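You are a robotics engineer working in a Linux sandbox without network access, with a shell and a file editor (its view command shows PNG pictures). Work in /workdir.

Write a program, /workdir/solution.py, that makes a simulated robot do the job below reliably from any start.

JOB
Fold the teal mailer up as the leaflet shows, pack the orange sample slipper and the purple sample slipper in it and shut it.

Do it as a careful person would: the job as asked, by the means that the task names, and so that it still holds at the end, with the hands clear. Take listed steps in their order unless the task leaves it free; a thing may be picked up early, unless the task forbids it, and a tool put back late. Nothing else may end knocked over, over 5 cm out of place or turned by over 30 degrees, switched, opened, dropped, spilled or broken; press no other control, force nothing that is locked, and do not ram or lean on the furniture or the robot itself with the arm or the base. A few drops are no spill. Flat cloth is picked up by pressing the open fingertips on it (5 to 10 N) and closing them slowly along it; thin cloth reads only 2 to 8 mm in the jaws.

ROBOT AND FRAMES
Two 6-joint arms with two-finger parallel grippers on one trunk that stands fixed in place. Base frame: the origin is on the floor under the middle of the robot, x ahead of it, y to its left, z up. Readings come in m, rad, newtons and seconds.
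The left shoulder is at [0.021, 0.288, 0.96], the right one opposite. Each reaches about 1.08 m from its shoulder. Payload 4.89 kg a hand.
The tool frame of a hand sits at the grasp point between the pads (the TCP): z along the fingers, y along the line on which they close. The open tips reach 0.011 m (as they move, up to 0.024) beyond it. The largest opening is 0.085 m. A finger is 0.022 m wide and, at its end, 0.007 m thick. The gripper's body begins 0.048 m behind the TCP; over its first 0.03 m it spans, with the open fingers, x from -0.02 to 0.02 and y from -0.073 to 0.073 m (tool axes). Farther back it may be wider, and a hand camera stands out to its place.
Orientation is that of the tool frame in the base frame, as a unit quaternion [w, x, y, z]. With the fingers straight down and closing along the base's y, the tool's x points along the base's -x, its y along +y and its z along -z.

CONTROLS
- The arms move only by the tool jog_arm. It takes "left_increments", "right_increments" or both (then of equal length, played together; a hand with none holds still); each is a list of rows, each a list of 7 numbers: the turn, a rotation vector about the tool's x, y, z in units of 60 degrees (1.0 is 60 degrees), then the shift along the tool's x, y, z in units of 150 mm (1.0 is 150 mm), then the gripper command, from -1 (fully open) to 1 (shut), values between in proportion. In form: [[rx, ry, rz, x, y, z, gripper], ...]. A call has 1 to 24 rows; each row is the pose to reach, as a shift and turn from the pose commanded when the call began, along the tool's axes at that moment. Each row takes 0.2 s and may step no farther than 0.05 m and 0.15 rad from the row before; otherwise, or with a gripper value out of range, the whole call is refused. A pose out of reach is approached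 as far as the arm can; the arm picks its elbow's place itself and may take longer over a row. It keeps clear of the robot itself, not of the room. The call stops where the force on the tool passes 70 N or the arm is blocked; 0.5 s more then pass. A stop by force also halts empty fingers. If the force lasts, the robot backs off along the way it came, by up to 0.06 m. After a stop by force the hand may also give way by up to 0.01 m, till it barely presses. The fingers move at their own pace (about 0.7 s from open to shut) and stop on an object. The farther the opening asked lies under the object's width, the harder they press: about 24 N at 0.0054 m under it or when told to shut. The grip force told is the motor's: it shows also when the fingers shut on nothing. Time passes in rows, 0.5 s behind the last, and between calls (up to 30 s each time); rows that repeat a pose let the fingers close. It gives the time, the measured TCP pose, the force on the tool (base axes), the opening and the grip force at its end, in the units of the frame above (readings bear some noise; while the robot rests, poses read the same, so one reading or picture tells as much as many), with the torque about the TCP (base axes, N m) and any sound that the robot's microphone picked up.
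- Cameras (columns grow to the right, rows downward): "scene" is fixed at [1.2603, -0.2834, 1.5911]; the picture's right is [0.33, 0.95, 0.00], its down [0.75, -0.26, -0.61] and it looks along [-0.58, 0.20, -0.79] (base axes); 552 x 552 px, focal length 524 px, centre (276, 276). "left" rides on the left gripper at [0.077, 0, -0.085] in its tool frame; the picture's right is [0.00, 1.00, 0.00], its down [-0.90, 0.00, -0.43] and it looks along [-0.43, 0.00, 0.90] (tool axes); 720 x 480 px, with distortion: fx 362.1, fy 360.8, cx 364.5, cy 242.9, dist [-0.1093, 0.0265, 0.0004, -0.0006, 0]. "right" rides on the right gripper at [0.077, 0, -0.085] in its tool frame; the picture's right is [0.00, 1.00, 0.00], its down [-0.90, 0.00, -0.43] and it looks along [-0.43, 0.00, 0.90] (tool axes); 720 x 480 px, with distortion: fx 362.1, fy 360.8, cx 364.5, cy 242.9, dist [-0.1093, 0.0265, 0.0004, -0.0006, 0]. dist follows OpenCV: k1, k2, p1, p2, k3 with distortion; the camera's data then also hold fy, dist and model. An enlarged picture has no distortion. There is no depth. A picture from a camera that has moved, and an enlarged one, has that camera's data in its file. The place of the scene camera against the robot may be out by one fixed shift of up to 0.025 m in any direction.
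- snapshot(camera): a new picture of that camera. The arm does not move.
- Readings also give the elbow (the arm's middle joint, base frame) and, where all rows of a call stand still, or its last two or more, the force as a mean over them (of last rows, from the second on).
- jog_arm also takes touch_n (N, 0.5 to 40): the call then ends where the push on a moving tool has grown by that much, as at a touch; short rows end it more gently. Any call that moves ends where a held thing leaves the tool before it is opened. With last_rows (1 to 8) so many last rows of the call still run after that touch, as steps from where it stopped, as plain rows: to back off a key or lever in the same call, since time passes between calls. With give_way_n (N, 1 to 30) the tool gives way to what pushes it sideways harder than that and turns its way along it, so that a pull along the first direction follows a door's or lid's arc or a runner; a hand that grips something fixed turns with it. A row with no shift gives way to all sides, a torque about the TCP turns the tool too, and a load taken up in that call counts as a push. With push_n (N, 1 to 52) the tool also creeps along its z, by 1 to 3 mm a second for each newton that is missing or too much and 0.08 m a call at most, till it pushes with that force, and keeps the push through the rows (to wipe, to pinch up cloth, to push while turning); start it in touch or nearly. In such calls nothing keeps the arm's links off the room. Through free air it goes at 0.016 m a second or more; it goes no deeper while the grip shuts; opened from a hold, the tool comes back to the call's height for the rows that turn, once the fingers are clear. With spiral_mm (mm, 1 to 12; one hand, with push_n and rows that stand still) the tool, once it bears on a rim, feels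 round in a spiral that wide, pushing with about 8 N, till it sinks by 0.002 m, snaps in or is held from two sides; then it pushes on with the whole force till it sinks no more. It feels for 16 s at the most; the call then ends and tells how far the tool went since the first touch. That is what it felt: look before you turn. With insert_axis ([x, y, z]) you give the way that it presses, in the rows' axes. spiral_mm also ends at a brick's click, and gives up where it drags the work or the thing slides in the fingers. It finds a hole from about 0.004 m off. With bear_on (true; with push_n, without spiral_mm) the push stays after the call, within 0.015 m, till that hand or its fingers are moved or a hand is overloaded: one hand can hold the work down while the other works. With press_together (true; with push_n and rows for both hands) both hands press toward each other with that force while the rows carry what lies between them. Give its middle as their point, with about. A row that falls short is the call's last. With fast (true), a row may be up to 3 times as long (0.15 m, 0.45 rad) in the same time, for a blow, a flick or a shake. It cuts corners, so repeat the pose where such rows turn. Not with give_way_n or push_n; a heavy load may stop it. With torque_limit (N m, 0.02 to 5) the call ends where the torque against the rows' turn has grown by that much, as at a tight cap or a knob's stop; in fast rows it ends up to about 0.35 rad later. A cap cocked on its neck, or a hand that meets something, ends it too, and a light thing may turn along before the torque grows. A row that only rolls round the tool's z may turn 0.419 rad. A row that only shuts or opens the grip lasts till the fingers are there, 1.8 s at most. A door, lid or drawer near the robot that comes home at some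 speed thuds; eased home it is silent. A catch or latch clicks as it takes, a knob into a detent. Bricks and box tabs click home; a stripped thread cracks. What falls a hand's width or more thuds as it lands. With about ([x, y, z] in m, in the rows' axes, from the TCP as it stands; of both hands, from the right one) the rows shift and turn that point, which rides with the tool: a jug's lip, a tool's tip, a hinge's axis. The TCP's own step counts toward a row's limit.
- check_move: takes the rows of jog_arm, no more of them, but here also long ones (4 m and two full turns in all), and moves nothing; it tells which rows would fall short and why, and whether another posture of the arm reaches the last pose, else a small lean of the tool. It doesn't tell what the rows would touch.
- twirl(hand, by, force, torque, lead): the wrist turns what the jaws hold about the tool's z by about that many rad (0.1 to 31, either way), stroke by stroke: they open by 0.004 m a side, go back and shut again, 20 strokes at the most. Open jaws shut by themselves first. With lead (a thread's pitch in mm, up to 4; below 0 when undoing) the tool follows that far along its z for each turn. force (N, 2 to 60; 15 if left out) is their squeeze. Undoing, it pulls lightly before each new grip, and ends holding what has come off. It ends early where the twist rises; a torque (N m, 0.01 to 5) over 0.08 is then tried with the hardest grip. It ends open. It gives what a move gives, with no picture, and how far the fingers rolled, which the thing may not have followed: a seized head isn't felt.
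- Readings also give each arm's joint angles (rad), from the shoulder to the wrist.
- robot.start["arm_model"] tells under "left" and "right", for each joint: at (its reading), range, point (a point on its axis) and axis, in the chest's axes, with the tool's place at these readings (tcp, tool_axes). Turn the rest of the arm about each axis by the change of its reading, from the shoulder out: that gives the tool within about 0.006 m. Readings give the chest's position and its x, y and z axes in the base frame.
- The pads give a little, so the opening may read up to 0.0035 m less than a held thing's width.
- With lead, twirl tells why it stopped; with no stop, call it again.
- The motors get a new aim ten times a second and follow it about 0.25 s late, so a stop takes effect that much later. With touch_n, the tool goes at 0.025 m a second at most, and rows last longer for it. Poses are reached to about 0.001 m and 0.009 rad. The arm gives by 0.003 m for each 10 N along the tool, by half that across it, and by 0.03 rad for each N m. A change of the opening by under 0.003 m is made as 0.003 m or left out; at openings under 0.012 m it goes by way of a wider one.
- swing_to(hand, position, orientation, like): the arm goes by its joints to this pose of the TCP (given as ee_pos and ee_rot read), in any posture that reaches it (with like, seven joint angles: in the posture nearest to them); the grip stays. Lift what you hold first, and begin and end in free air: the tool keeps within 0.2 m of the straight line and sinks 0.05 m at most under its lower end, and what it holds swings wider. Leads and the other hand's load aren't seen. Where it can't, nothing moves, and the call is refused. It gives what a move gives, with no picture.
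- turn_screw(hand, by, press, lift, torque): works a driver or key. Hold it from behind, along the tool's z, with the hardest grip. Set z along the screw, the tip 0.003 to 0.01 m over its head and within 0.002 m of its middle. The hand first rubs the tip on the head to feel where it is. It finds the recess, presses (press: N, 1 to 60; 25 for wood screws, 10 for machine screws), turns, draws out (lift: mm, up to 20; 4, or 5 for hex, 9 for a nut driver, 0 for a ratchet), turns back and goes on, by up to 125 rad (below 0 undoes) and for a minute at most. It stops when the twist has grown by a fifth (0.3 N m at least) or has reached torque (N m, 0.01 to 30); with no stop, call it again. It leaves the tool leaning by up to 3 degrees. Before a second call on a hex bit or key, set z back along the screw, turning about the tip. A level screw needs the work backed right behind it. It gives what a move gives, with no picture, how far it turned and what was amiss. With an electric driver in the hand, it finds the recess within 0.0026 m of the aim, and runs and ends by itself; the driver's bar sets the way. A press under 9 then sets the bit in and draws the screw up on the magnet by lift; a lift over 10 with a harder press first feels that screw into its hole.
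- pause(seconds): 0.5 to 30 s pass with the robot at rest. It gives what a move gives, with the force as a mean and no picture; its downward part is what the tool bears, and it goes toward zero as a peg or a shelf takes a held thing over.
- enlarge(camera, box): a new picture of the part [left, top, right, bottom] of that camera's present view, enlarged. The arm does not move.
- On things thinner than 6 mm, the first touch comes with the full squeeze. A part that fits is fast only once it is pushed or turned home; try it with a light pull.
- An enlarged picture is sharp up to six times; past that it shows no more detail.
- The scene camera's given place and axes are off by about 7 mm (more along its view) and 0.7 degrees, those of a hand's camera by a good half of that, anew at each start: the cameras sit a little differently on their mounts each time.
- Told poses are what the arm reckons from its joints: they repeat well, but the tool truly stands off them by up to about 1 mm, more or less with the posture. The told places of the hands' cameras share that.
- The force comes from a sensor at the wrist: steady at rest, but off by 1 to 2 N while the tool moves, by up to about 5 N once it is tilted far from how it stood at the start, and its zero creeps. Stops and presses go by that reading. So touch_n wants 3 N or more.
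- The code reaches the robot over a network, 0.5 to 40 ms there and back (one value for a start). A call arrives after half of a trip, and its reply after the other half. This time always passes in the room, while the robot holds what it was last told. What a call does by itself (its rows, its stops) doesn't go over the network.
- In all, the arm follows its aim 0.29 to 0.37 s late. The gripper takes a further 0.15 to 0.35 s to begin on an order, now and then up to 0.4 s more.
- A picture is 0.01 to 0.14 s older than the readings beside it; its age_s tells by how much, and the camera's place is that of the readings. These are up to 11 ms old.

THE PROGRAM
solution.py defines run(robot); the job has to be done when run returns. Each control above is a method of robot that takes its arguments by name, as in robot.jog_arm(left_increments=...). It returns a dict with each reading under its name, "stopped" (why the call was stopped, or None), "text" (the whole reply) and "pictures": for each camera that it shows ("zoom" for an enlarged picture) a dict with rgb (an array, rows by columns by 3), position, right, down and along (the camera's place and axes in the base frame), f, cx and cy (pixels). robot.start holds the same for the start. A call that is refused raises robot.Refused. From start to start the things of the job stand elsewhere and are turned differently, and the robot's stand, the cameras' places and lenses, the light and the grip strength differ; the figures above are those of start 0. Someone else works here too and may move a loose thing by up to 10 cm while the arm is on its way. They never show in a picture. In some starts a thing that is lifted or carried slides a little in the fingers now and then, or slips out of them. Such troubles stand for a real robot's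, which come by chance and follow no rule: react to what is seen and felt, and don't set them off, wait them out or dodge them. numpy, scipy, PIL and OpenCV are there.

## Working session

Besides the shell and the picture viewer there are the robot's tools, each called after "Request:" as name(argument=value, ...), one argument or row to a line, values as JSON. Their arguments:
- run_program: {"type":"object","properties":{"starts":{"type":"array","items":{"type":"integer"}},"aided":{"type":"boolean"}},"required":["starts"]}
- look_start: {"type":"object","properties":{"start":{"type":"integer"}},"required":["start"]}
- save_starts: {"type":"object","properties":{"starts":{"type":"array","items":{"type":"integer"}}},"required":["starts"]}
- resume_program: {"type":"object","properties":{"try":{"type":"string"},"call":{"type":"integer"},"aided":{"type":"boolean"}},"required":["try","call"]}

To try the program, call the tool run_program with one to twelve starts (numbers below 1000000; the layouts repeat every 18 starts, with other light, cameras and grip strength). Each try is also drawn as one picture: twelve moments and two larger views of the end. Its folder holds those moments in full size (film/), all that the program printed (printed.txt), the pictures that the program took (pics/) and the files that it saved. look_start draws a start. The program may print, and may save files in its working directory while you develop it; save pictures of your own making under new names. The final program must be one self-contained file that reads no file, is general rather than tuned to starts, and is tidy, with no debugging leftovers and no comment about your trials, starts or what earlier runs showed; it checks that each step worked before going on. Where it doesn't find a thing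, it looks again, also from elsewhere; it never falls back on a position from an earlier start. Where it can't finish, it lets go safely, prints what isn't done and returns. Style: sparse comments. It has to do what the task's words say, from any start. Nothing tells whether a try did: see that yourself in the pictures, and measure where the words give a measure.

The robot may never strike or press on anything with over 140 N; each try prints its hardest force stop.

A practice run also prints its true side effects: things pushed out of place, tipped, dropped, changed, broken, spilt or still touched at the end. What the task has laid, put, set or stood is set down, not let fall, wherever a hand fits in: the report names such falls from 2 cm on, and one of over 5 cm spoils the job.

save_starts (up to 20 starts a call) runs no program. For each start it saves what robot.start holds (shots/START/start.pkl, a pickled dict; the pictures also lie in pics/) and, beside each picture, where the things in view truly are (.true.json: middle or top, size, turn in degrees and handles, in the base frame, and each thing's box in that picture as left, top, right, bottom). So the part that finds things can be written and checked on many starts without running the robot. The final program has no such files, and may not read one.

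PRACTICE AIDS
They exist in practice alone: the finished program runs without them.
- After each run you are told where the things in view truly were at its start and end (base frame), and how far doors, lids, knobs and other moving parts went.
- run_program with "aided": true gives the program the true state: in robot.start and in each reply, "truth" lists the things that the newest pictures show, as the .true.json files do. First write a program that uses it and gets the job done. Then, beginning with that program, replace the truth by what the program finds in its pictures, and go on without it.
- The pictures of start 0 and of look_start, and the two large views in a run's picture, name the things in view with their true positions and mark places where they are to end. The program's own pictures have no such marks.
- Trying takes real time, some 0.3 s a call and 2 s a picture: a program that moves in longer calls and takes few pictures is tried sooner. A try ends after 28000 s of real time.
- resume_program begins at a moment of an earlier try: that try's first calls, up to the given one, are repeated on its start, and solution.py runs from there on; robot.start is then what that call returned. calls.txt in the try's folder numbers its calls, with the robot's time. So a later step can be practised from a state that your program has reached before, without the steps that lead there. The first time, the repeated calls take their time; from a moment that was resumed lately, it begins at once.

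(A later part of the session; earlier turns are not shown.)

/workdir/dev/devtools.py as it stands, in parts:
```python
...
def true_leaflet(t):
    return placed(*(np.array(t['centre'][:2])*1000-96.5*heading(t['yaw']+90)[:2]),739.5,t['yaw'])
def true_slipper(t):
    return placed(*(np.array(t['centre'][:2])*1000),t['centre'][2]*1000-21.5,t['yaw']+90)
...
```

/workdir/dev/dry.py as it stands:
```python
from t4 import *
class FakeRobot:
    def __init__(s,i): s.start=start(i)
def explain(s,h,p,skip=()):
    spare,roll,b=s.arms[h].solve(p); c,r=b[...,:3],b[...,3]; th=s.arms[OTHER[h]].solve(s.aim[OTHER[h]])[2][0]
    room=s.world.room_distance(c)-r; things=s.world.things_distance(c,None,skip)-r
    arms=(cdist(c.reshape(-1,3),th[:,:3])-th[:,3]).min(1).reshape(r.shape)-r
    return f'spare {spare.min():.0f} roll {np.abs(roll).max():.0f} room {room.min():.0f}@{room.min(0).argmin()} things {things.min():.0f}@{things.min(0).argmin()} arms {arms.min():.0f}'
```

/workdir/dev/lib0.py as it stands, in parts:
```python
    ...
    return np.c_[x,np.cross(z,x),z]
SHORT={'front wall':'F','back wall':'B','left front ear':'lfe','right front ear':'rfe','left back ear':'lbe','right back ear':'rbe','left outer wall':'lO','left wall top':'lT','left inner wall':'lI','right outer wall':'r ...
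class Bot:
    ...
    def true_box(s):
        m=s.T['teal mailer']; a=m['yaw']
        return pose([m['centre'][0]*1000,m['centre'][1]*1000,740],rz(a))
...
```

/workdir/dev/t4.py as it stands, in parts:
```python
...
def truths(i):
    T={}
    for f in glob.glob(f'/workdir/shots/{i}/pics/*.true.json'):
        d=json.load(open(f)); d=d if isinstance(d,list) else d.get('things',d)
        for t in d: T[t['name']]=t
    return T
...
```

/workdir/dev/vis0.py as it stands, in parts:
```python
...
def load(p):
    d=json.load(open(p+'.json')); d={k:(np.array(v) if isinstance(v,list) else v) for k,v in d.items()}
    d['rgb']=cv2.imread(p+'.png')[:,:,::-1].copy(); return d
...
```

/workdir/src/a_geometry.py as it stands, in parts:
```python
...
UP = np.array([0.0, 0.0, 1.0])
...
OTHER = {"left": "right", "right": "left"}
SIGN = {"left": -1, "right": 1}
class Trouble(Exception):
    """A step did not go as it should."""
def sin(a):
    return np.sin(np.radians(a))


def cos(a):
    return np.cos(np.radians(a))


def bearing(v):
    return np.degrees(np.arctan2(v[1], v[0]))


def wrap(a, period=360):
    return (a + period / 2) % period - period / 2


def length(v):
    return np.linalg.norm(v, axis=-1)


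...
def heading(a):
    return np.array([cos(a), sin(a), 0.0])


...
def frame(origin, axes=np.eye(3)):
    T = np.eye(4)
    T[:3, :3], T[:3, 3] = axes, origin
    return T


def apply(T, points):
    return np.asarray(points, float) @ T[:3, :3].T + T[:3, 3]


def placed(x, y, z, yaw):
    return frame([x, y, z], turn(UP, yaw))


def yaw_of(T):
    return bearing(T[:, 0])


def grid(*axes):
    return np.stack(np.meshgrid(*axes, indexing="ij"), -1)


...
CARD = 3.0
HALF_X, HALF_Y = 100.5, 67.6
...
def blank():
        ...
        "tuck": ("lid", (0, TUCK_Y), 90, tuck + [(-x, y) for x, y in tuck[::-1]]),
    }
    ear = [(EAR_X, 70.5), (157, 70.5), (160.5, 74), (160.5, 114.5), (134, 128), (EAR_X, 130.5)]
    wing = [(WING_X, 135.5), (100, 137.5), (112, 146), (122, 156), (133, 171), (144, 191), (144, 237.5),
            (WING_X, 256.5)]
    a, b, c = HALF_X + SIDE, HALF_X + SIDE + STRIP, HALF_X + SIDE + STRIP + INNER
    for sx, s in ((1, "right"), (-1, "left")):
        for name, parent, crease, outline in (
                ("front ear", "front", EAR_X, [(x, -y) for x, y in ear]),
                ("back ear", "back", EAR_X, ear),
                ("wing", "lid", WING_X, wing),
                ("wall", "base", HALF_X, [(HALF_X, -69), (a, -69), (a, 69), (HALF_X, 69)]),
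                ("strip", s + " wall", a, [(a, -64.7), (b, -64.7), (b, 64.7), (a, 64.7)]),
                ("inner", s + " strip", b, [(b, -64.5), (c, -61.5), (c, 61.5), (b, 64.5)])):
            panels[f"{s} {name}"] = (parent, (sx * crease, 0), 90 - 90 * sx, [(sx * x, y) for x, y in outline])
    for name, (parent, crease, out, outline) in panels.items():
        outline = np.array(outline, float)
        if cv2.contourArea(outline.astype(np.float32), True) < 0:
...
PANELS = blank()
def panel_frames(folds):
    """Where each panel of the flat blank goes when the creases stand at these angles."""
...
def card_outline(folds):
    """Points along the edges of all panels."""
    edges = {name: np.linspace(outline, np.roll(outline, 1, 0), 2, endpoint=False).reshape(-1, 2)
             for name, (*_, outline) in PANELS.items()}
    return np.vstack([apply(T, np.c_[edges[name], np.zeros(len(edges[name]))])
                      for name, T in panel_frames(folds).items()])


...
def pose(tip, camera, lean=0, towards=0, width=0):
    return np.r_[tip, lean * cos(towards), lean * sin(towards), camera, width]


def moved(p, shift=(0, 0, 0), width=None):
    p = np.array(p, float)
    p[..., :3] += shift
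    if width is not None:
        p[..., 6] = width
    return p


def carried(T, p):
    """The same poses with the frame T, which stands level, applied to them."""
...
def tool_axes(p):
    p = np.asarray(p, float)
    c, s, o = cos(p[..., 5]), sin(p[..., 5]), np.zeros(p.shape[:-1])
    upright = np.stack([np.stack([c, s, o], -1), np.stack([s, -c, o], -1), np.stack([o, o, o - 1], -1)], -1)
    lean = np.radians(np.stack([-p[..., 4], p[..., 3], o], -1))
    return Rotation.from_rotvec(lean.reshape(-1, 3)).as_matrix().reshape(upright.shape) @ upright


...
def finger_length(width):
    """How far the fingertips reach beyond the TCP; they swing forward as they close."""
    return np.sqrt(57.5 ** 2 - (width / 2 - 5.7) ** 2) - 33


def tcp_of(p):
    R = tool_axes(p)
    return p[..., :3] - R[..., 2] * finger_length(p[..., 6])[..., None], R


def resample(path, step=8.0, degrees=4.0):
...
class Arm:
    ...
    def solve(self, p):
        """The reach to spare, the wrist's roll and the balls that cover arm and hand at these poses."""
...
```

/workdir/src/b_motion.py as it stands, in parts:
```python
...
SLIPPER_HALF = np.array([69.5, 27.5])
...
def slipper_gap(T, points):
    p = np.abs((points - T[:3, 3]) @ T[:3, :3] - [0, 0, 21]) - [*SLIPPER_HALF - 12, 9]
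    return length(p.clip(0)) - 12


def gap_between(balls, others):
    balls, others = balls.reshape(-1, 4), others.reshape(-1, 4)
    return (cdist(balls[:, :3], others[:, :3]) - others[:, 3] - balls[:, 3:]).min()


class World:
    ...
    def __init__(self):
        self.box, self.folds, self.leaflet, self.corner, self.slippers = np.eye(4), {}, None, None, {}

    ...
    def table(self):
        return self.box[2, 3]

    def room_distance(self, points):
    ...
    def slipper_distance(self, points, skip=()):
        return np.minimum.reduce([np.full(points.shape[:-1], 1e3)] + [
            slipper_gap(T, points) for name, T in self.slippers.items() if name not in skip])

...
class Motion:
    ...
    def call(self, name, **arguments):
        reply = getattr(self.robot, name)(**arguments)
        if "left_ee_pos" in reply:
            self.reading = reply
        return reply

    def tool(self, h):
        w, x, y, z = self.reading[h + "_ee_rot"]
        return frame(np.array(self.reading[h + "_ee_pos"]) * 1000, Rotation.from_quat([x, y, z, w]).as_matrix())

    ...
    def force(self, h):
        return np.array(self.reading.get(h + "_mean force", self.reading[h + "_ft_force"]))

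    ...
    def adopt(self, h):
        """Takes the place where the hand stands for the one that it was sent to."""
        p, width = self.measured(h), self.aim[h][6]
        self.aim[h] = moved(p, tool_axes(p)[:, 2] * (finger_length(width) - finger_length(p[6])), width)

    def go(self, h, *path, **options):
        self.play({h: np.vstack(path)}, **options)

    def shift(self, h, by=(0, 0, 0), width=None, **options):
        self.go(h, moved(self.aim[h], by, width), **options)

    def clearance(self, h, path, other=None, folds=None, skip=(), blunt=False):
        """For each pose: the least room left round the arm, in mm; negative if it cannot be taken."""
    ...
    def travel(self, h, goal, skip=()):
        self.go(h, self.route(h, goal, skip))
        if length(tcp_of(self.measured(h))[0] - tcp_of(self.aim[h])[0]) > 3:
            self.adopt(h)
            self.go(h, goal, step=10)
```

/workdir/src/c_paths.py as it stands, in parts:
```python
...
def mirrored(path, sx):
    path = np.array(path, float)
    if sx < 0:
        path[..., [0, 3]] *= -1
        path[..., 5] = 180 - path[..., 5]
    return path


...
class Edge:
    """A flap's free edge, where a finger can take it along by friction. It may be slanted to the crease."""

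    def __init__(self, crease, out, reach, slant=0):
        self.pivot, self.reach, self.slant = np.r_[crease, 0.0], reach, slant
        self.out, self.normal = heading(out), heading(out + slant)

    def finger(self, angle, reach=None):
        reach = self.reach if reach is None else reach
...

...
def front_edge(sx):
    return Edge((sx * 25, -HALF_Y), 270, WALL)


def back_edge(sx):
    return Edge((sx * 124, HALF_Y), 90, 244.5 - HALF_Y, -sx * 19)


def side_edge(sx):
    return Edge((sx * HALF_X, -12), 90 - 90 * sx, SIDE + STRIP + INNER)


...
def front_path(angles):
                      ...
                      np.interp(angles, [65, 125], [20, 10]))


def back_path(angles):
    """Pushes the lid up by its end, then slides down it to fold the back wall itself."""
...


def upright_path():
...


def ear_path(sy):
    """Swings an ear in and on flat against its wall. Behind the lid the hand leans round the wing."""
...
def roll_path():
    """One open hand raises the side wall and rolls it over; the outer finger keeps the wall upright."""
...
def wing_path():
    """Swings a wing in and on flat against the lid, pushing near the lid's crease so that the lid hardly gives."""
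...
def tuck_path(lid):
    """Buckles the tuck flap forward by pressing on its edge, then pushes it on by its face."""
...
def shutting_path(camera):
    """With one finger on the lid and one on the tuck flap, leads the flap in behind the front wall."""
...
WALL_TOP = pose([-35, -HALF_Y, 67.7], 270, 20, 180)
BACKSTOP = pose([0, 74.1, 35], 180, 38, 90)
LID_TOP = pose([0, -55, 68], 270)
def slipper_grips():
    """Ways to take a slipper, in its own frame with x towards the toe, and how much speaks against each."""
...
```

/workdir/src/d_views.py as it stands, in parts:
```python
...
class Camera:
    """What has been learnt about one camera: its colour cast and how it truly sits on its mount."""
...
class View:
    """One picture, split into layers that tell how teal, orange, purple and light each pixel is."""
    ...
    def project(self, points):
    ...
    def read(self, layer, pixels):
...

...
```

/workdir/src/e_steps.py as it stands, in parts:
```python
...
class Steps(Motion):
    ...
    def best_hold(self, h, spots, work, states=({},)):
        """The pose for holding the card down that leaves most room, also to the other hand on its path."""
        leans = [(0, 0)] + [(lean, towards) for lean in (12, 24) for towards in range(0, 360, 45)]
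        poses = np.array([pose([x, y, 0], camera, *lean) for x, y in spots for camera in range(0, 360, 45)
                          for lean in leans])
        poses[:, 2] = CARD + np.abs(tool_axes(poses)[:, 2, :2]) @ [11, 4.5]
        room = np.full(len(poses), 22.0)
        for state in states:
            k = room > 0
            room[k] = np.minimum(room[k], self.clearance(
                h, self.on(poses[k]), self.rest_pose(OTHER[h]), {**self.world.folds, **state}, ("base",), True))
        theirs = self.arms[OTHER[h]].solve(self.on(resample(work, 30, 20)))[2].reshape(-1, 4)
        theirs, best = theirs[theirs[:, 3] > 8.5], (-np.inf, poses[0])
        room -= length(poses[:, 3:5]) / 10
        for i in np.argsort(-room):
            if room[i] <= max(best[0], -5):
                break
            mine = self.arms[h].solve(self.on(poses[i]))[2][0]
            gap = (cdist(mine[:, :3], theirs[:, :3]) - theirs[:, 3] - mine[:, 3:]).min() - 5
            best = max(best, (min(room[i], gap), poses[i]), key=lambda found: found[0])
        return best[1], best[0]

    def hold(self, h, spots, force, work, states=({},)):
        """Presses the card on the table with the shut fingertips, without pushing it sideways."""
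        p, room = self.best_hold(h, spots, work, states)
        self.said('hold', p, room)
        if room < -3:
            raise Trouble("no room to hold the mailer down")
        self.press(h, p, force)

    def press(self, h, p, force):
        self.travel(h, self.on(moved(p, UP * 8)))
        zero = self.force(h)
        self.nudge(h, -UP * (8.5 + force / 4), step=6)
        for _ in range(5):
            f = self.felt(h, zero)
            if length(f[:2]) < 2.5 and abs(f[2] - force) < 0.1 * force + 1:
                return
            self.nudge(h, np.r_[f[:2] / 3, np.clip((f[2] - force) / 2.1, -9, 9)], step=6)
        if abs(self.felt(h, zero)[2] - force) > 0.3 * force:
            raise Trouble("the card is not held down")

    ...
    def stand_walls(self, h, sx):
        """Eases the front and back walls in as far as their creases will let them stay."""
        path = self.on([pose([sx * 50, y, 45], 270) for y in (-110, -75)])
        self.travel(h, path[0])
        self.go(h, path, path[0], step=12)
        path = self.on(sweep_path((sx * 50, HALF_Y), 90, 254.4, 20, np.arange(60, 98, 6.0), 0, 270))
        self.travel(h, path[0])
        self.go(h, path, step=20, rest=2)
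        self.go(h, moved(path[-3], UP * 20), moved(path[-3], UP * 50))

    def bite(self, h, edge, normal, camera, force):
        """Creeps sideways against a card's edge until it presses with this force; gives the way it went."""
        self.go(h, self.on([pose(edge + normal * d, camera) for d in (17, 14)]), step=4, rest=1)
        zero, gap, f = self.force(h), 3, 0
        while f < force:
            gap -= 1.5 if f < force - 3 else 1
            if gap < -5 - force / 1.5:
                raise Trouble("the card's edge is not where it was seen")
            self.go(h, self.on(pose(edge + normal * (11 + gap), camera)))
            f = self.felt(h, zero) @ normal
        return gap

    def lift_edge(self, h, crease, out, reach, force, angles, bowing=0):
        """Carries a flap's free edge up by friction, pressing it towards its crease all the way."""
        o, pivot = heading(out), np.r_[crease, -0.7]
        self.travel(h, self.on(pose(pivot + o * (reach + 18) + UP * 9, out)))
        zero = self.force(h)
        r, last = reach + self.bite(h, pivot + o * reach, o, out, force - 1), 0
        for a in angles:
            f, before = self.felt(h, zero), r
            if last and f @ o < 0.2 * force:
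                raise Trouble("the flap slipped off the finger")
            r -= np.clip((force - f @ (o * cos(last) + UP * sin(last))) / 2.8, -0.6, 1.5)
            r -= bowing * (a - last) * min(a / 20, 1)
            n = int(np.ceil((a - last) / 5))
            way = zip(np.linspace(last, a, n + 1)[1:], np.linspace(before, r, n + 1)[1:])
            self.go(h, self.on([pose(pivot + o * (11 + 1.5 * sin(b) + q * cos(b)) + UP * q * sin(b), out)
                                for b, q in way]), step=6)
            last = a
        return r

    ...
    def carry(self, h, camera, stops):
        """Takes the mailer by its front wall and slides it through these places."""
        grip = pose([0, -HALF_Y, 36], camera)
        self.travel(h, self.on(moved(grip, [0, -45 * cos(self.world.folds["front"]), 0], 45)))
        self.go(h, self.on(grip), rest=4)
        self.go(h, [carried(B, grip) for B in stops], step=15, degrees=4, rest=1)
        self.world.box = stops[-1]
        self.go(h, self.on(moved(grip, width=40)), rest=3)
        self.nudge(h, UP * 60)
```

```bash
cd /workdir && git init -q 2>/dev/null; printf 'runs\nshots\npics\ndata\nstart0\n__pycache__\n' > .gitignore; git add -A >/dev/null; git -c user.name=x -c user.email=x@x commit -qm wip; python3 - <<'E'
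p='/workdir/src/c_paths.py'; s=open(p).read()
s=s.replace('''    def __init__(self, crease, out, reach, slant=0):
        self.pivot, self.reach, self.slant = np.r_[crease, 0.0], reach, slant
        self.out, self.normal = heading(out), heading(out + slant)
''','''    def __init__(self, panel, crease, out, reach, slant=0):
        self.panel, self.pivot, self.reach, self.slant = panel, np.r_[crease, 0.0], reach, slant
        self.out, self.normal = heading(out), heading(out + slant)

    def state(self, folds):
        """The edge's angle over the table and its distance, seen from the crease."""
        middle = self.pivot + UP * CARD / 2
        d = apply(panel_frames(folds)[self.panel], middle + self.out * self.reach) - middle
        return bearing([d @ self.out, d[2]]), np.hypot(d @ self.out, d[2])
''')
s=s.replace('Edge((sx * 25, -HALF_Y)','Edge("front", (sx * 25, -HALF_Y)').replace('Edge((sx * 124, HALF_Y)','Edge(HANDS[sx > 0] + " wing", (sx * 124, HALF_Y)').replace('Edge((sx * HALF_X, -12)','Edge(HANDS[sx > 0] + " inner", (sx * HALF_X, -12)')
open(p,'w').write(s)
E
git mv src/e_steps.py src/g_steps.py; cp src/g_steps.py dev/old_e_steps.py
cat > src/f_sight.py <<'E'
from d_views import *


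class Sight(Motion):
    """Keeps the world up to date from pictures."""

    def __init__(self, robot):
        super().__init__(robot)
        self.cameras = {name: Camera(picture) for name, picture in robot.start["pictures"].items()}

    def eye_at(self, place, camera, lean):
        """The open hand with its camera at this place, leaning to the camera's side."""
        p = pose([0, 0, 0], camera, lean, camera, 85)
        return moved(p, place - tool_axes(p) @ [77, 0, -85 - finger_length(85)])

    def vantage(self, h):
        """Where a hand rests while it is not needed: out of the way and with the mailer in view."""
        target = apply(self.world.box, [0, 20, 60])
        away = bearing(self.arms[h].base - target)
        poses = np.array([
            self.eye_at(target + far * (heading(a) * cos(rise) + UP * sin(rise)), a, 78 - rise)
            for far in (470, 420) for rise in (50, 58, 66) for a in away + SIGN[h] * np.array([15, 0, 30, -15])])
        return poses[np.argmax(np.minimum(self.ease(h, poses), 20))]

    def withdraw(self, h):
        goal = self.vantage(h)
        if length(goal[:3] - self.aim[h][:3]) > 20 or abs(wrap(goal[5] - self.aim[h][5])) > 10:
            self.give_room(h, goal)
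            self.travel(h, goal)

    def give_room(self, h, path):
        """Takes the other hand, which must be idle, further off if it is in this one's way."""
        g, balls = OTHER[h], self.arms[h].solve(path)[2]
        if gap_between(self.arms[g].solve(self.aim[g])[2], balls) > 25:
            return
        poses = np.array([pose([x, -SIGN[g] * y, self.world.table + z], 180, width=85)
                          for z in (340, 460) for y in (330, 430, 540) for x in (400, 300)])
        room = np.minimum(self.ease(g, poses) * 3, [gap_between(b, balls) for b in self.arms[g].solve(poses)[2]])
        self.travel(g, poses[np.argmax(np.minimum(room, 50))])

    def withdraw_both(self):
        for h in sorted(HANDS, key=lambda h: -self.aim[h][2]):
            self.withdraw(h)

    def view(self, camera, around=None):
        """A new picture; with points given, one enlarged round them."""
        if around is None:
            picture = self.call("snapshot", camera=camera)["pictures"][camera]
        else:
            pixels, size = self.scene.project(around), np.array(self.scene.layers["teal"].shape[::-1])
            half = min(np.ptp(pixels, axis=0).max() / 2 + 25, size.min() / 2)
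            middle = np.clip((pixels.min(0) + pixels.max(0)) / 2, half, size - half)
            box = np.r_[middle - half, middle + half].astype(int).tolist()
            picture = self.call("enlarge", camera=camera, box=box)["pictures"]["zoom"]
        balls = np.vstack([self.arms[h].solve(self.measured(h))[2][0] for h in HANDS])
        return View(picture, self.cameras[camera], self.tool(camera) if camera in HANDS else np.eye(4), balls)

    def overview(self):
        """Raises both hands well over the things on the table and takes a picture with each camera."""
        high = self.arms["left"].base[2] + 220
        self.play({h: [np.r_[self.aim[h][:2], high, self.aim[h][3:]], pose([400, -SIGN[h] * 230, high], 180, 8, 180, 85)]
                   for h in HANDS}, rest=1)
        self.scene = self.view("scene")
        return [self.scene] + [self.view(h) for h in HANDS]

    def round_trip(self):
        """Pictures of the flat blank from all sides, with each wrist turned a different way every time."""
        target, views = apply(self.world.box, [0, 70, 0]), []
        for h in HANDS:
            away = bearing(self.arms[h].base - target)
            for turned in (-80, 80):
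                poses = np.array([self.eye_at(target + UP * 470 + heading(away) * back + heading(a) * 110, a, 0)
                                  for back in range(40, 401, 60) for a in away + turned * np.array([1, 0.7])])
                room = self.ease(h, poses)
                if room.max() > 15:
                    goal = poses[np.argmax(room > 15)]
                    self.give_room(h, goal)
                    self.travel(h, goal)
                    views.append(self.view(h))
            self.withdraw(h)
        return views + self.views()

    def views(self):
        self.withdraw_both()
        return [self.view(h) for h in HANDS] + [self.view("scene", apply(self.world.box, card_outline(self.world.folds)))]
E
cat > src/g_steps.py <<'E'
from f_sight import *


SWAYS = ({"front": 94, "back": 98}, {"front": 82, "back": 82})


def inside(sx):
    return [(sx * x, y) for x in (0, 20, 40) for y in (-25, -10, 5)]


def side_work():
    return np.vstack([side_edge(1).path(70), roll_path()])


class Folding(Sight):
    """The folds. The hand h works on the mailer's side of the same name while the other one holds it."""

    def on(self, path, h="right"):
        return carried(self.world.box, mirrored(path, SIGN[h]))

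    def felt(self, h, zero):
        return (self.force(h) - zero) @ self.world.box[:3, :3]

    def nudge(self, h, by, width=None, **options):
        self.shift(h, self.world.box[:3, :3] @ by, width, **options)

    def expect(self, h, **folds):
        self.world.folds.update({f"{h} {name}".replace("_", " "): angle for name, angle in folds.items()})

    def best_hold(self, h, spots, work, states):
        """The pose for holding the card down that leaves most room, also to the other hand on its path."""
        leans = [(0, 0)] + [(lean, towards) for lean in (12, 22, 32) for towards in range(0, 360, 45)]
        poses = np.array([pose([x, y, 0], camera, *lean) for x, y in spots for camera in range(0, 360, 45)
                          for lean in leans])
        poses[:, 2] = CARD + np.abs(tool_axes(poses)[:, 2, :2]) @ [11, 4.5]
        room = np.minimum(22.0, self.world.support(self.on(poses)[:, :3]) - 15)
        for state in states:
            k = room > 0
            if k.any():
                room[k] = np.minimum(room[k], self.clearance(
                    h, self.on(poses[k]), None, {**self.world.folds, **state}, ("base",), True))
        theirs = self.arms[OTHER[h]].solve(resample(work, 30, 20))[2].reshape(-1, 4)
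        theirs, best = theirs[theirs[:, 3] > 8.5], (-np.inf, poses[0])
        room -= length(poses[:, 3:5]) / 10
        for i in np.argsort(-room):
            if room[i] <= max(best[0], -5):
                break
            gap = gap_between(self.arms[h].solve(self.on(poses[i]))[2], theirs) - 5
            best = max(best, (min(room[i], gap), poses[i]), key=lambda found: found[0])
        return best[1], best[0]

    def hold(self, h, spots, force, work, states=({},)):
        p, room = self.best_hold(h, spots, work, states)
        if room < -3:
            raise Trouble("no room to hold the mailer down")
        self.press(h, self.on(p), force)

    def press(self, h, p, force):
        """Presses on the card with the shut fingertips, without pushing it sideways."""
        self.travel(h, moved(p, UP * 8))
        zero = self.force(h)
        self.nudge(h, -UP * (8.5 + force / 4), step=6)
        for _ in range(5):
            f = self.felt(h, zero)
            if length(f[:2]) < 2.5 and abs(f[2] - force) < 0.1 * force + 1:
                return
            self.nudge(h, np.r_[f[:2] / 3, np.clip((f[2] - force) / 2.1, -9, 9)], step=6)
        if abs(self.felt(h, zero)[2] - force) > 0.3 * force:
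            raise Trouble("the card is not held down")

    def let_go(self, h):
        p = self.aim[h].copy()
        p[:3] = self.measured(h)[:3]
        self.go(h, moved(p, UP * 2), moved(p, UP * 12), step=8)

    def bite(self, h, touch, normal, force):
        """Feels for the table beside a card's edge, then creeps against the edge until it presses with this force."""
        self.travel(h, moved(touch, normal * 7 + UP * 9))
        zero = self.force(h)
        self.shift(h, -UP * 11, step=5, rest=1)
        self.shift(h, UP * max(self.force(h)[2] - zero[2] - 1.5, 0) / 2.6 - normal * 3.5, step=4, rest=1)
        sliding, f = self.force(h), 0
        while f < force:
            if (touch - self.aim[h])[:3] @ normal > 4 + force / 1.5:
                raise Trouble("the card's edge is not where it was seen")
            self.shift(h, -normal * np.clip((force - f) / 2.5, 1, 1.5 if f < 2 else 3))
            f = (self.force(h) - sliding) @ normal
        return zero

    def lift_edge(self, h, edge, force, top, bowing=0):
        """Carries a flap's free edge up by friction, pressing it towards its crease all the way."""
        last, reach = edge.state(self.world.folds)
        if last < 2:
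            last, reach = 0, edge.reach
        touch = edge.finger(last, reach)
        zero = self.bite(h, self.on(touch), self.world.box[:3, :3] @ edge.normal, force - 1)
        offset = apply(np.linalg.inv(self.world.box), self.aim[h][:3]) - touch[:3]
        reach, offset = reach + offset @ edge.out, offset - edge.out * (offset @ edge.out)
        for a in [a for a in (3, 7, 11, 15, 20, 25, 31, 38, 46, 55, 65, 75, 85) if last + 2 < a <= top]:
            f, before = self.felt(h, zero), reach
            if f @ edge.normal < 0.2 * force * cos(last):
                raise Trouble("the flap slipped off the finger")
            wanted = min(force, np.interp(last, [20, 45], [force, 7]))
            reach -= np.clip((wanted - f @ (edge.normal * cos(last) + UP * sin(last))) / 2.8, -0.6, 1.5)
            reach -= bowing * (a - last) * np.interp(a, [0, 20, 46, 60], [0, 1, 1, 0])
            way = np.linspace((last, before), (a, reach), int(np.ceil((a - last) / 5)) + 1)[1:]
            self.go(h, self.on([moved(edge.finger(*w), offset) for w in way]), step=6)
            last = a
        return reach

    def overfold(self, h, path, first):
        """Folds a wall right over, as far as it goes, so that it springs back to upright."""
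        self.travel(h, self.on(path([first]), h)[0])
        zero = self.force(h)
        self.go(h, self.on(path(np.arange(first, 156, 5.0)), h), step=18, rest=1)
        for a in range(160, 191, 5):
            self.go(h, self.on(path([a]), h), step=4)
            if self.felt(h, zero)[2] > 27:
                break
        self.go(h, self.on(path(np.arange(a, 60, -5.0)), h), step=25)

    def drag(self, h, finger, goal):
        """Slides the flat blank along under one fingertip."""
        self.give_room(h, resample([self.on(finger), carried(goal, finger)], 50))
        self.press(h, self.on(finger), 33)
        self.shift(h, (goal - self.world.box)[:3, 3], step=15, rest=1)
        self.world.box = goal
        self.let_go(h)

    def fold_front(self, h):
        edge = front_edge(SIGN[h])
        work = np.vstack([self.on(edge.path(55)), self.on(front_path(np.arange(20, 181, 20.0)), h)])
        self.hold(OTHER[h], [(x, y) for x in (-15, 15) for y in (22, 34)], 44, work, ({}, {"front": 160}))
        if self.world.folds["front"] < 17:
            self.lift_edge(h, edge, 13.5, 55)
            self.nudge(h, edge.out * 45, step=20)
            self.world.folds["front"] = 22
        self.overfold(h, front_path, min(self.world.folds["front"] - 6, 55))
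        self.nudge(h, [0, -20, 20])
        self.world.folds["front"] = 88
        for side in HANDS:
            self.expect(side, front_ear=-41)
        self.let_go(OTHER[h])

    def carry(self, h, grip, stops):
        """Takes the mailer by its front wall and slides it through these places."""
        path = [carried(B, grip) for B in stops]
        self.give_room(h, path)
        self.travel(h, self.on(moved(grip, [0, -45 * cos(self.world.folds["front"]), 0], 45)))
        self.go(h, self.on(grip), rest=4)
        self.go(h, path, step=15, degrees=4, rest=1)
        self.world.box = stops[-1]
        self.shift(h, width=40, rest=3)
        self.shift(h, UP * 50)

    def lift_back(self, h):
        edge = back_edge(SIGN[h])
        self.hold(OTHER[h], [(SIGN[h] * x, y) for x in (25, 45) for y in (-15, 0)], 34, self.on(edge.path(85)),
                  ({}, {"back": 85, "lid": 12}))
        self.lift_edge(h, edge, 4.5, 85, 0.1)
        self.go(h, self.on([moved(edge.finger(a), -UP * 12) for a in range(80, 29, -5)]), step=20)
        self.nudge(h, edge.normal * 25)
        self.world.folds["back"] = 40
        self.let_go(OTHER[h])

    def fold_back(self, h):
        first = min(self.world.folds["back"] + self.world.folds["lid"] - 6, 70)
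        states = [{"back": a, "left back ear": e, "right back ear": e} for a, e in ((90, 0), (120, 0), (140, -20), (160, -75))]
        self.hold(OTHER[h], [(-SIGN[h] * x, y) for x in (145, 158) for y in (-25, -10)], 35,
                  self.on(back_path(np.arange(first, 181, 15.0)), h), states)
        self.overfold(h, back_path, first)
        self.nudge(h, UP * 40)
        self.world.folds.update(back=92, front=85)
        for side in HANDS:
            self.expect(side, back_ear=-41)
        self.let_go(OTHER[h])

    def fold_ears(self, h):
        self.hold(OTHER[h], inside(-SIGN[h]), 22, self.on(np.vstack([ear_path(1), ear_path(-1)]), h), SWAYS)
        for name, sy in ((h + " back ear", 1), (h + " front ear", -1)):
            if self.world.folds[name] < 80:
                path = self.on(ear_path(sy), h)
                self.travel(h, path[0])
                self.go(h, path, step=15, rest=2)
                self.go(h, path[:-8:-1], moved(path[-8], UP * 45), step=20)
                self.world.folds[name] = 88
        self.let_go(OTHER[h])

    def stand_walls(self, h):
        """Eases the front and back walls in as far as their creases will let them stay."""
        front, back = self.on([pose([50, y, 45], 270) for y in (-110, -75)], h), self.on(upright_path(), h)
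        self.give_room(h, np.vstack([front, back]))
        self.travel(h, front[0])
        self.go(h, front, front[0], step=12)
        self.travel(h, back[0])
        self.go(h, back, step=20, rest=2)
        self.go(h, moved(back[-3], UP * 20), moved(back[-3], UP * 50))
        self.world.folds.update(front=90, back=92)

    def raise_side(self, h):
        r = self.lift_edge(h, side_edge(SIGN[h]), 5, 46, 0.11)
        path = self.on([pose([HALF_X + 11 + r * cos(a) + 1.5 * sin(a), np.interp(a, [55, 70], [-12, -32]),
                              r * sin(a) - np.interp(a, [46, 65], [0, 16])], 0) for a in np.arange(50, 76, 5.0)], h)
        self.go(h, path, step=12, rest=2)
        self.go(h, path[::-1], step=20)
        self.nudge(h, [SIGN[h] * 50, 0, 0])
        self.expect(h, wall=27, strip=6, inner=2)

    def roll_side(self, h):
        """Rolls the inner wall over and down, and rocks the pinched walls until the tabs find their slots."""
        def pinch(width, lean, asked=0):
            return self.on(pose([102 - width / 2, 0, 14 + width / 2 * sin(lean)], 270, lean, 0, asked), h)

        path = self.on(roll_path(), h)
        self.travel(h, path[0])
        self.nudge(OTHER[h], UP * 7)
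        self.go(h, path[:-4], step=15)
        self.go(h, path[-4:], step=8, loose=True)
        self.go(h, pinch(29, 0, 29), rest=1, loose=True)
        self.go(h, pinch(27, 0), rest=3, loose=True)
        for lean in (9, 0, 6, -1, 4, 0):
            self.go(h, pinch(max(self.width(h) - 3, 11), lean), degrees=3, rest=1, loose=True)
        for width in (14, 17, 30):
            self.shift(h, width=width, rest=2, loose=True)
        self.nudge(h, UP * 55)

    def fold_side(self, h):
        self.hold(OTHER[h], inside(-SIGN[h]), 30, self.on(side_work(), h), SWAYS)
        if side_edge(SIGN[h]).state(self.world.folds)[0] < 22:
            self.raise_side(h)
        self.roll_side(h)
        self.expect(h, wall=90, strip=90, inner=90)
        ridge = self.on(pose([97, 0, 68], 270), h)
        self.go(h, moved(ridge, UP * 12), rest=3)
        self.go(h, moved(ridge, -UP * 8), step=6, rest=1)
        self.go(h, moved(ridge, UP * 12))
        self.let_go(OTHER[h])

    def fold_wing(self, h):
        self.press(OTHER[h], self.on(WALL_TOP, h), 28)
        path = self.on(wing_path(), h)
        self.travel(h, path[0])
        self.go(h, path, step=12, rest=2)
        self.go(h, path[:-9:-1], step=20)
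        self.nudge(h, [SIGN[h] * 30, -10, 20])
        self.expect(h, wing=90)
        self.let_go(OTHER[h])

    def back_up(self, h):
        """Stands the other hand behind the back wall, so that the mailer cannot slide away."""
        self.travel(OTHER[h], self.on(moved(BACKSTOP, [0, 8, 0]), h))
        self.go(OTHER[h], self.on(BACKSTOP, h))

    def fold_tuck(self, h):
        self.back_up(h)
        path = self.on(tuck_path(self.world.folds["lid"] + self.world.folds["back"] - 90), h)
        self.travel(h, path[0])
        self.go(h, path[1:], step=8, rest=1)
        self.go(h, path[:4:-1], moved(path[5], UP * 40), step=15)
        self.world.folds.update(lid=15, tuck=55)

    def shut_lid(self, h):
        if self.world.folds["tuck"] < 35:
            self.fold_tuck(h)
        else:
            self.back_up(h)
        path = self.on(shutting_path(0), h)
        self.travel(h, moved(path[0], UP * 10), ("lid", "tuck"))
        for p in path:
            self.go(h, p, step=8, loose=True)
        self.nudge(h, -UP * 9, step=4)
        self.nudge(h, UP * 30, width=0)
        self.world.folds.update(lid=90, tuck=90)
        self.go(h, self.on(moved(LID_TOP, UP * 30)))
        self.go(h, self.on([moved(LID_TOP, UP * z) for z in (4, -7)]), step=6, rest=1)
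        self.nudge(h, UP * 60)
        self.nudge(OTHER[h], [0, 15, 10])
E
cat > src/h_plan.py <<'E'
from g_steps import *


def between(A, B, count=14, bulge=(0, 0), pace=1.0):
    """Places on the way from A to B, with the way bent by the bulge and the turn made early or late."""
    turned = wrap(yaw_of(B) - yaw_of(A))
    return [placed(*(A[:3, 3] + (B - A)[:3, 3] * s + np.r_[bulge, 0] * sin(180 * s)), yaw_of(A) + turned * s ** pace)
            for s in np.linspace(0, 1, count)]


def tasks():
    """For each fold: poses of the working hand, taken to be the right one, and a pose of the holding hand."""
    middle = pose([-20, -10, 5], 225, 15, 180)
    return {
        "front": (np.vstack([front_edge(1).path(55)[::2], front_path([15, 90, 170])]), pose([0, 28, 5], 135)),
        "lift back": (back_edge(1).path(85)[::2], moved(middle, [50, 0, 0])),
        "back": (back_path([32, 70, 110, 170]), pose([-152, -15, 8], 225, 25, 180)),
        "ears": (np.vstack([ear_path(1)[::6], ear_path(-1)[::6]]), middle),
        "stand": (upright_path()[::6], middle),
        "side": (side_work()[::4], middle),
        "wing": (wing_path()[::6], WALL_TOP),
        "shut": (np.vstack([tuck_path(0)[::11], shutting_path(0)[::4]]), BACKSTOP),
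    }


class Planning(Folding):
    """Chooses where on the table the work is done, and by which hand."""

    TASKS = tasks()

    def ease_of(self, task, h, places):
        def each(hand, path):
            path = np.atleast_2d(mirrored(path, SIGN[h]))
            return self.ease(hand, np.vstack([carried(B, path) for B in places]), SLIPPERS).reshape(len(places), -1).min(1)

        work, holder = self.TASKS[task]
        backed = [self.world.support(carried(B, mirrored(holder, SIGN[h]))[:3]) - 25 for B in places]
        return np.minimum.reduce([each(h, work), each(OTHER[h], holder), backed])

    def hand_for(self, task):
        return max(HANDS[::-1], key=lambda h: min(self.ease_of(task, h, [self.world.box])[0], 25))

    def lie_of(self, places, folds, avoid=()):
        """How much room the mailer has in each of these places, and how well its base lies on the table."""
        outline, base = card_outline(folds), np.c_[PANELS["base"][3], np.zeros(4)]
        points = np.array([apply(B, outline) for B in places])
        others = [name for name in SLIPPERS if name not in avoid]
        room = np.minimum(self.world.room_distance(points) - 15, self.world.slipper_distance(points, others))
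        return room.min(1), self.world.support(np.array([apply(B, base) for B in places])).min(1)

    def working_ease(self, places, todo):
        """How comfortably all these folds can be made in each of the places."""
        ease = np.full(len(places), 30.0)
        for task in todo:
            k = np.flatnonzero(ease > ease.max() - 30)
            both = [self.ease_of(task, h, [places[i] for i in k]) for h in HANDS]
            ease[k] = np.minimum(ease[k], (np.minimum if task in ("ears", "side", "wing") else np.maximum)(*both))
        return ease

    def working_place(self, todo, avoid):
        folds = {**self.world.folds, "front": 90}
        places = [placed(*apply(self.world.corner, [u, v, 0]), yaw) for u in range(140, 421, 30)
                  for v in range(120, 421, 30) for yaw in range(-130, -59, 10)]
        room, support = self.lie_of(places, folds, avoid)
        places = [B for B, r, s in zip(places, room, support) if r > 15 and s > 25]
        if not places:
            raise Trouble("there is no free place on the table to work in")
        awkward = [length(B[:2, 3] - [530, 0]) / 25 + abs(wrap(yaw_of(B) + 90 - bearing(B[:2, 3]) / 2)) / 4 for B in places]
        return places[np.argmax(self.working_ease(places, todo) - awkward)]

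    def way_to_carry(self, start, goal, avoid):
        """The hand, its grip on the front wall and the places through which it takes the mailer."""
        folds, best = {**self.world.folds, "front": 90}, (-np.inf,)
        ends = [np.minimum(found.min(), cap) for found, cap in zip(self.lie_of([start, goal], folds, avoid), (12, 0))]
        bulges = sorted(grid(*[(-100, -50, 0, 50, 100)] * 2).reshape(-1, 2), key=length)
        for stops in (between(start, goal, 14, bulge, pace) for bulge in bulges for pace in (1, 0.7, 1.5)):
            lie = min(found.min() - end for found, end in zip(self.lie_of(stops, folds, avoid), ends))
            if lie > best[0]:
                for h in HANDS:
                    for grip in (pose([0, -HALF_Y, 36], camera) for camera in (0, 180)):
                        ease = self.ease(h, [carried(B, grip) for B in stops], SLIPPERS).min() - 10
                        best = max(best, (min(lie, ease), ease, h, grip, stops), key=lambda found: found[:2])
            if best[0] > -1:
                break
        return best[0], best[2:]

    def front_place(self, goal, avoid):
        """Where the blank has to be slid for the front wall's fold, and the way on from there."""
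        box, shifts = self.world.box, grid(np.arange(-330, 61, 30), np.arange(-300, 391, 30), [0]).reshape(-1, 3)
        places = [frame(shift) @ box for shift in shifts]
        room, support = self.lie_of(places, self.world.folds, avoid)
        least = min(self.lie_of([box], self.world.folds, avoid)[0][0], 12) - 1
        places = [B for B, r, s in zip(places, room, support) if r > least and s > -15]
        score = np.minimum(self.ease_of("front", "right", places), 20) - [length((B - box)[:3, 3]) / 30 for B in places]
        best = (-np.inf,)
        for i in np.argsort(-score)[:15]:
            if score[i] <= best[0]:
                break
            sliding = self.lie_of(between(box, places[i], 8), self.world.folds, avoid)[0].min() - least
            carrying, way = self.way_to_carry(places[i], goal, avoid)
            best = max(best, (score[i] + min(sliding, carrying + 1, 0), places[i], way), key=lambda found: found[0])
        return best[1:]

    def way_to_drag(self, goal):
        fingers = [(h, pose([0, 58, CARD], camera)) for h in HANDS for camera in range(0, 360, 90)]
        return max(fingers, key=lambda f: self.ease(f[0], [carried(B, f[1]) for B in between(self.world.box, goal, 5)]).min())

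    def working_space(self, place, todo):
        """Balls that cover the hands at work on a mailer in this place."""
        balls = [self.arms[hand].solve(carried(place, mirrored(path, SIGN[h])))[2].reshape(-1, 4)
                 for task in todo for h in HANDS for hand, path in zip((h, OTHER[h]), self.TASKS[task])]
        return np.vstack(balls)

    def free_places(self, name, balls):
        """Places for a slipper that keep clear of these balls, of the other things and of the table's edges."""
        world, places, room = self.world, [], []
        rim = grid(np.linspace(-1, 1, 5), (-1, 1), [0]).reshape(-1, 3) * [*SLIPPER_HALF, 0]
        balls = balls[balls[:, 2] - balls[:, 3] < world.table + 80]
        for u, v, yaw in grid(np.arange(50, 720, 30), np.arange(50, 720, 30), np.arange(0, 180, 45)).reshape(-1, 3):
            T = world.corner @ placed(u, v, 0, yaw)
            places.append(T)
            room.append((slipper_gap(T, balls[:, :3]) - balls[:, 3]).min() - 10)
        points = np.array([apply(T, rim) for T in places])
        room = np.minimum.reduce([room, world.support(points).min(1) - 5, world.room_distance(points).min(1) - 25,
                                  world.slipper_distance(points, (name,)).min(1) - 30]).clip(None, 15)
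        return [T for T, r in zip(places, room) if r >= room.max() - 3]
E
cat > src/i_pack.py <<'E'
from h_plan import *


SLOTS = (32, -29)


class Packing(Planning):
    """Moves the slippers."""

    GRIPS, GRIP_COSTS = slipper_grips()

    def grip_ease(self, h, name, place, grips):
        far_off = pose([200, -SIGN[OTHER[h]] * 800, 1400], 180)
        ease = self.clearance(h, carried(place, grips), far_off, skip=(name,), blunt=True)
        return np.minimum(ease, self.ease(h, carried(place, grips), SLIPPERS) + 8)

    def best_grip(self, name, start, goals):
        """The hand, grip and goal with which a slipper is best taken from its start to one of these goals."""
        best = (0, None)
        for h in HANDS:
            taking = np.minimum(self.grip_ease(h, name, start, self.GRIPS), 10)
            k = np.flatnonzero(taking > 1)
            for goal in goals if len(k) else ():
                ease = np.minimum(taking[k], self.grip_ease(h, name, goal, moved(self.GRIPS[k], width=58)))
                score = np.where(ease > 1, 30 + ease - self.GRIP_COSTS[k], 0)
                best = max(best, (score.max(), (h, self.GRIPS[k[score.argmax()]], goal)), key=lambda found: found[0])
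        return best[1]

    def move_slipper(self, name, h, grip, goal):
        start, arm = self.world.slippers[name], self.arms[h]
        take, put = carried(start, grip), carried(goal, moved(grip, width=28))
        over = moved(put, UP * (85 if goal[2, 3] > self.world.table + 2 else 20))
        self.give_room(h, resample([moved(take, UP * 60), over], 60, 30))
        self.travel(h, moved(take, -40 * tool_axes(take)[:, 2]), (name,))
        self.go(h, take, step=12, rest=1)
        self.shift(h, width=28, rest=4)
        self.shift(h, UP * 20, step=12)
        tcp, R = tcp_of(take)
        sole = apply(start, grid(np.linspace(-55, 55, 5), (-13, 13), [15]).reshape(-1, 3))
        arm.load = np.c_[(sole - tcp) @ R, np.full(len(sole), 15)]
        try:
            self.travel(h, over, (name,))
        finally:
            arm.load = arm.load[:0]
        self.go(h, moved(put, UP * 10), step=15)
        self.go(h, put, step=5, rest=1)
        self.world.slippers[name] = goal
        self.shift(h, width=min(self.width(h) + 24, 85), rest=3, loose=True)
        self.shift(h, -45 * tool_axes(put)[:, 2], step=20)

    def set_aside(self, name, balls, onwards=()):
        """Moves a slipper to the nearest free place; with goals given, to one from which it can go on to them."""
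        start = self.world.slippers[name]
        places = sorted(self.free_places(name, balls), key=lambda T: length((T - start)[:3, 3]))
        places = [T for T in places if min(length((T[:3, 3] - arm.base)[:2]) for arm in self.arms.values()) < 800]
        for place in places[:60:2]:
            for goal in (place, place @ placed(0, 0, 0, 180)):
                move = self.best_grip(name, start, [goal])
                if move and (not onwards or self.best_grip(name, goal, onwards)):
                    return self.move_slipper(name, *move)
        raise Trouble(f"the {name} slipper cannot be reached")

    def packed(self, name):
        p = (np.linalg.inv(self.world.box) @ self.world.slippers[name])[:3, 3]
        return abs(p[0]) < 35 and abs(p[1]) < 50

    def pack(self, name):
        taken = [(np.linalg.inv(self.world.box) @ T)[1, 3] for other, T in self.world.slippers.items()
                 if other != name and self.packed(other)]
        y = SLOTS[bool(taken and taken[0] > 0)]
        goals = [self.world.box @ placed(-12 * cos(yaw), y, CARD + 0.5, yaw) for yaw in (0, 180)]
        move = self.best_grip(name, self.world.slippers[name], goals)
        if move:
            return self.move_slipper(name, *move)
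        card = apply(self.world.box, card_outline(self.world.folds))
        self.set_aside(name, np.c_[card, np.full(len(card), 45)], goals)
E
cat > src/j_job.py <<'E'
from i_pack import *


FOLDS = ["lift back", "back", "ears", "stand", "side", "wing", "shut"]


class Job(Packing):
    def step(self, what, done, action, tries=3):
        for _ in range(tries):
            if done():
                return
            try:
                action()
            except (Trouble, self.robot.Refused) as trouble:
                print(f"{what}: {trouble}")
                self.come_free()
            self.look()
        if not done():
            raise Trouble(what + " did not work")

    def come_free(self):
        for h in sorted(HANDS, key=lambda h: -self.aim[h][2]):
            self.adopt(h)
            if self.aim[h][2] < self.world.table + 280:
                if self.width(h) > 1.5:
                    self.shift(h, width=min(self.width(h) + 16, 85), rest=3, loose=True)
                self.shift(h, UP * 4 - 25 * tool_axes(self.aim[h])[:, 2], step=10, loose=True)

    def lay_out(self):
        """Decides where to work and takes a slipper that lies there out of the way."""
        world = self.world
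        far = [name for name, T in world.slippers.items() if length(T[:2, 3]) > 780]
        self.place = self.working_place(FOLDS, far)
        self.first_place, (_, _, stops) = self.front_place(self.place, far)
        card = np.vstack([apply(B, card_outline({})) for B in between(world.box, self.first_place, 6)]
                         + [apply(B, card_outline({"front": 90, "left front ear": -45, "right front ear": -45}))
                            for B in stops])
        balls = np.vstack([np.c_[card, np.full(len(card), 10)], self.working_space(self.place, FOLDS),
                           self.working_space(self.first_place, ["front"])])
        for name in set(SLIPPERS) - set(far):
            self.step(f"moving the {name} slipper aside",
                      lambda: (slipper_gap(world.slippers[name], balls[:, :3]) - balls[:, 3]).min() > 0,
                      lambda: self.set_aside(name, balls))

    def near(self, place, within):
        return length((place - self.world.box)[:2, 3]) + 3 * abs(wrap(yaw_of(place) - yaw_of(self.world.box))) < within

    def work(self):
        world, folds = self.world, self.world.folds
        self.survey()
        self.lay_out()
        self.step("sliding the blank", lambda: length((self.first_place - world.box)[:2, 3]) < 20,
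                  lambda: self.drag(*self.way_to_drag(self.first_place), self.first_place))
        self.step("folding the front wall", lambda: folds["front"] > 78, lambda: self.fold_front("right"))
        self.step("turning the blank", lambda: self.near(self.place, 25),
                  lambda: self.carry(*self.way_to_carry(world.box, self.place, SLIPPERS)[1]))
        self.step("lifting the back wall", lambda: folds["back"] > 22, lambda: self.lift_back(self.hand_for("lift back")))
        self.step("folding the back wall", lambda: folds["back"] > 80, lambda: self.fold_back(self.hand_for("back")))
        for h in HANDS:
            self.step(f"folding the {h} ears", lambda: min(folds[h + " front ear"], folds[h + " back ear"]) >= 80,
                      lambda: self.fold_ears(h))
        self.step("standing the walls upright", lambda: min(folds["front"], folds["back"]) > 87,
                  lambda: self.stand_walls(self.hand_for("stand")))
        for h in HANDS:
            self.step(f"folding the {h} side", lambda: folds[h + " wall"] > 80, lambda: self.fold_side(h))
        for name in sorted(SLIPPERS, key=lambda name: -length(world.slippers[name][:2, 3])):
            self.step(f"packing the {name} slipper", lambda: self.packed(name), lambda: self.pack(name), 6)
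        for h in HANDS:
            self.step(f"folding the {h} wing", lambda: folds[h + " wing"] > 84, lambda: self.fold_wing(h))
        self.step("shutting the lid", lambda: folds["lid"] > 85, lambda: self.shut_lid(self.hand_for("shut")))
E
sed -i 's/^SIGN = .*/&\nSLIPPERS = ("orange", "purple")/' src/a_geometry.py
sed -i 's/self.box, self.folds, self.leaflet, self.corner, self.slippers = np.eye(4), {}, None, None, {}/self.box, self.folds = np.eye(4), dict.fromkeys(PANELS, 0.0)\n        self.leaflet, self.corner, self.slippers = None, None, {}/' src/b_motion.py
cat > dev/dry2.py <<'E'
# kinematic dry run of the whole job: dry2.py [layouts]
from dry import *
from j_job import *
import time,traceback
CORN=pickle.load(open('/workdir/dev/corners.pkl','rb'))
class Dry(Job):
    def who(s): return '<'.join([f.function for f in inspect.stack(0)[2:12] if f.function not in ('play','go','shift','nudge','<lambda>','step','work','<module>','withdraw_both','look','route')][:2])
    def play(s,paths,step=40,degrees=7.5,rest=0,loose=False):
        rows=s.rows(paths,step,degrees); s.calls+=-(-len(next(iter(rows.values())))//24); s.t+=0.2*(len(next(iter(rows.values())))+rest)+0.5
        for h,r in rows.items():
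            spare,roll,b=s.arms[h].solve(r); c,rad=b[...,:3],b[...,3]
            m={'spare':spare.min()-5,'roll':173-np.abs(roll).max(),'room':(s.world.room_distance(c)-rad).min()-12,'arms':gap_between(b,s.arms[OTHER[h]].solve(s.aim[OTHER[h]])[2])-4}
            w=s.who()
            if 'slipper' not in w: m['slipper']=(s.world.slipper_distance(c)-rad).min()+3
            for k,v in m.items():
                if v<0: s.notes[f'{w} {h[0]} {k}']=min(round(v),s.notes.get(f'{w} {h[0]} {k}',0))
            s.aim[h]=r[-1]
    def measured(s,h): return s.aim[h].copy() if hasattr(s,'aim') else super().measured(h)
    def width(s,h): return s.aim[h][6] if hasattr(s,'aim') else 85
    def press(s,h,p,force): s.travel(h,moved(p,UP*8)); s.go(h,p)
    def bite(s,h,touch,normal,force): s.travel(h,moved(touch,normal*7+UP*9)); s.go(h,touch); s.f=force+1; s.n=normal@s.world.box[:3,:3]; return None
    def felt(s,h,zero): return s.n*s.f*1.2+UP*s.f*0.6 if zero is None else UP*30
    def best_hold(s,*a):
        p,r=super().best_hold(*a)
        if r<3: s.notes['HOLD '+s.who()]=round(r)
        return p,r
    def view(s,*a): s.pics+=1
    def look(s,*a): s.views()
    def confirm(s,*a): pass
    def come_free(s): traceback.print_exc(limit=-4); raise SystemError
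    def survey(s):
        T=truths(s.i); W=s.world; W.box=true_box(T); W.leaflet=true_leaflet(T['mailer leaflet']); W.corner=CORN[s.i].copy(); W.corner[2,3]=739.5
        W.slippers={c:true_slipper(T[c+' sample slipper']) for c in SLIPPERS}; s.B0=W.box
        s.overview(); s.round_trip()
    def move_slipper(s,name,h,grip,goal):
        s.moves.append(f'{name[0]}{h[0]}({grip[0]:.0f},{length(grip[3:5]):.0f})>{goal[0,3]:.0f},{goal[1,3]:.0f}'); super().move_slipper(name,h,grip,goal)
if __name__=='__main__':
  for i in [int(a) for a in sys.argv[1:]] or range(18):
    R=FakeRobot(i); R.Refused=KeyError; b=Dry(R); b.i=i; b.calls=b.t=b.pics=0; b.notes={}; b.moves=[]; t=time.time()
    try: b.work()
    except SystemError: pass
    except Trouble: traceback.print_exc(limit=-4)
    f=lambda B: f'({B[0,3]:.0f},{B[1,3]:.0f},{yaw_of(B):.0f})'
    print(i,f(b.B0),*[f(getattr(b,k)) for k in ('first_place','place') if hasattr(b,k)],*b.moves,f'calls {b.calls} pics {b.pics} t {b.t:.0f} cpu {time.time()-t:.0f}',b.notes,flush=True)
E
cd dev && OMP_NUM_THREADS=1 OPENBLAS_NUM_THREADS=1 timeout 500 python3 dry2.py 4 1 2>&1 | grep -v '\^\^\|~~' | cut -c1-400
```

```text
Traceback (most recent call last):
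  File "/workdir/dev/dry2.py", line 40, in <module>
    try: b.work()
  File "/workdir/src/j_job.py", line 54, in work
    self.step("folding the front wall", lambda: folds["front"] > 78, lambda: self.fold_front("right"))
  File "/workdir/src/j_job.py", line 13, in step
    action()
  File "/workdir/src/j_job.py", line 54, in <lambda>
    self.step("folding the front wall", lambda: folds["front"] > 78, lambda: self.fold_front("right"))
  File "/workdir/src/g_steps.py", line 132, in fold_front
    work = np.vstack([self.on(edge.path(55)), self.on(front_path(np.arange(20, 181, 20.0)), h)])
  File "/workdir/src/c_paths.py", line 70, in front_path
    return sweep_path((30, -HALF_Y), 270, WALL, np.interp(angles, [10, 25], [6, 13]), angles,
  File "/workdir/src/c_paths.py", line 63, in sweep_path
    touch = reach * along - lap * (o * sin(lean) + UP * cos(lean) if a < 90 - lean else along)
ValueError: operands could not be broadcast together with shapes (9,) (3,) bash: git: command not found
bash: git: command not found
bash: git: command not found
cp: cannot stat 'src/g_steps.py': No such file or directory
```

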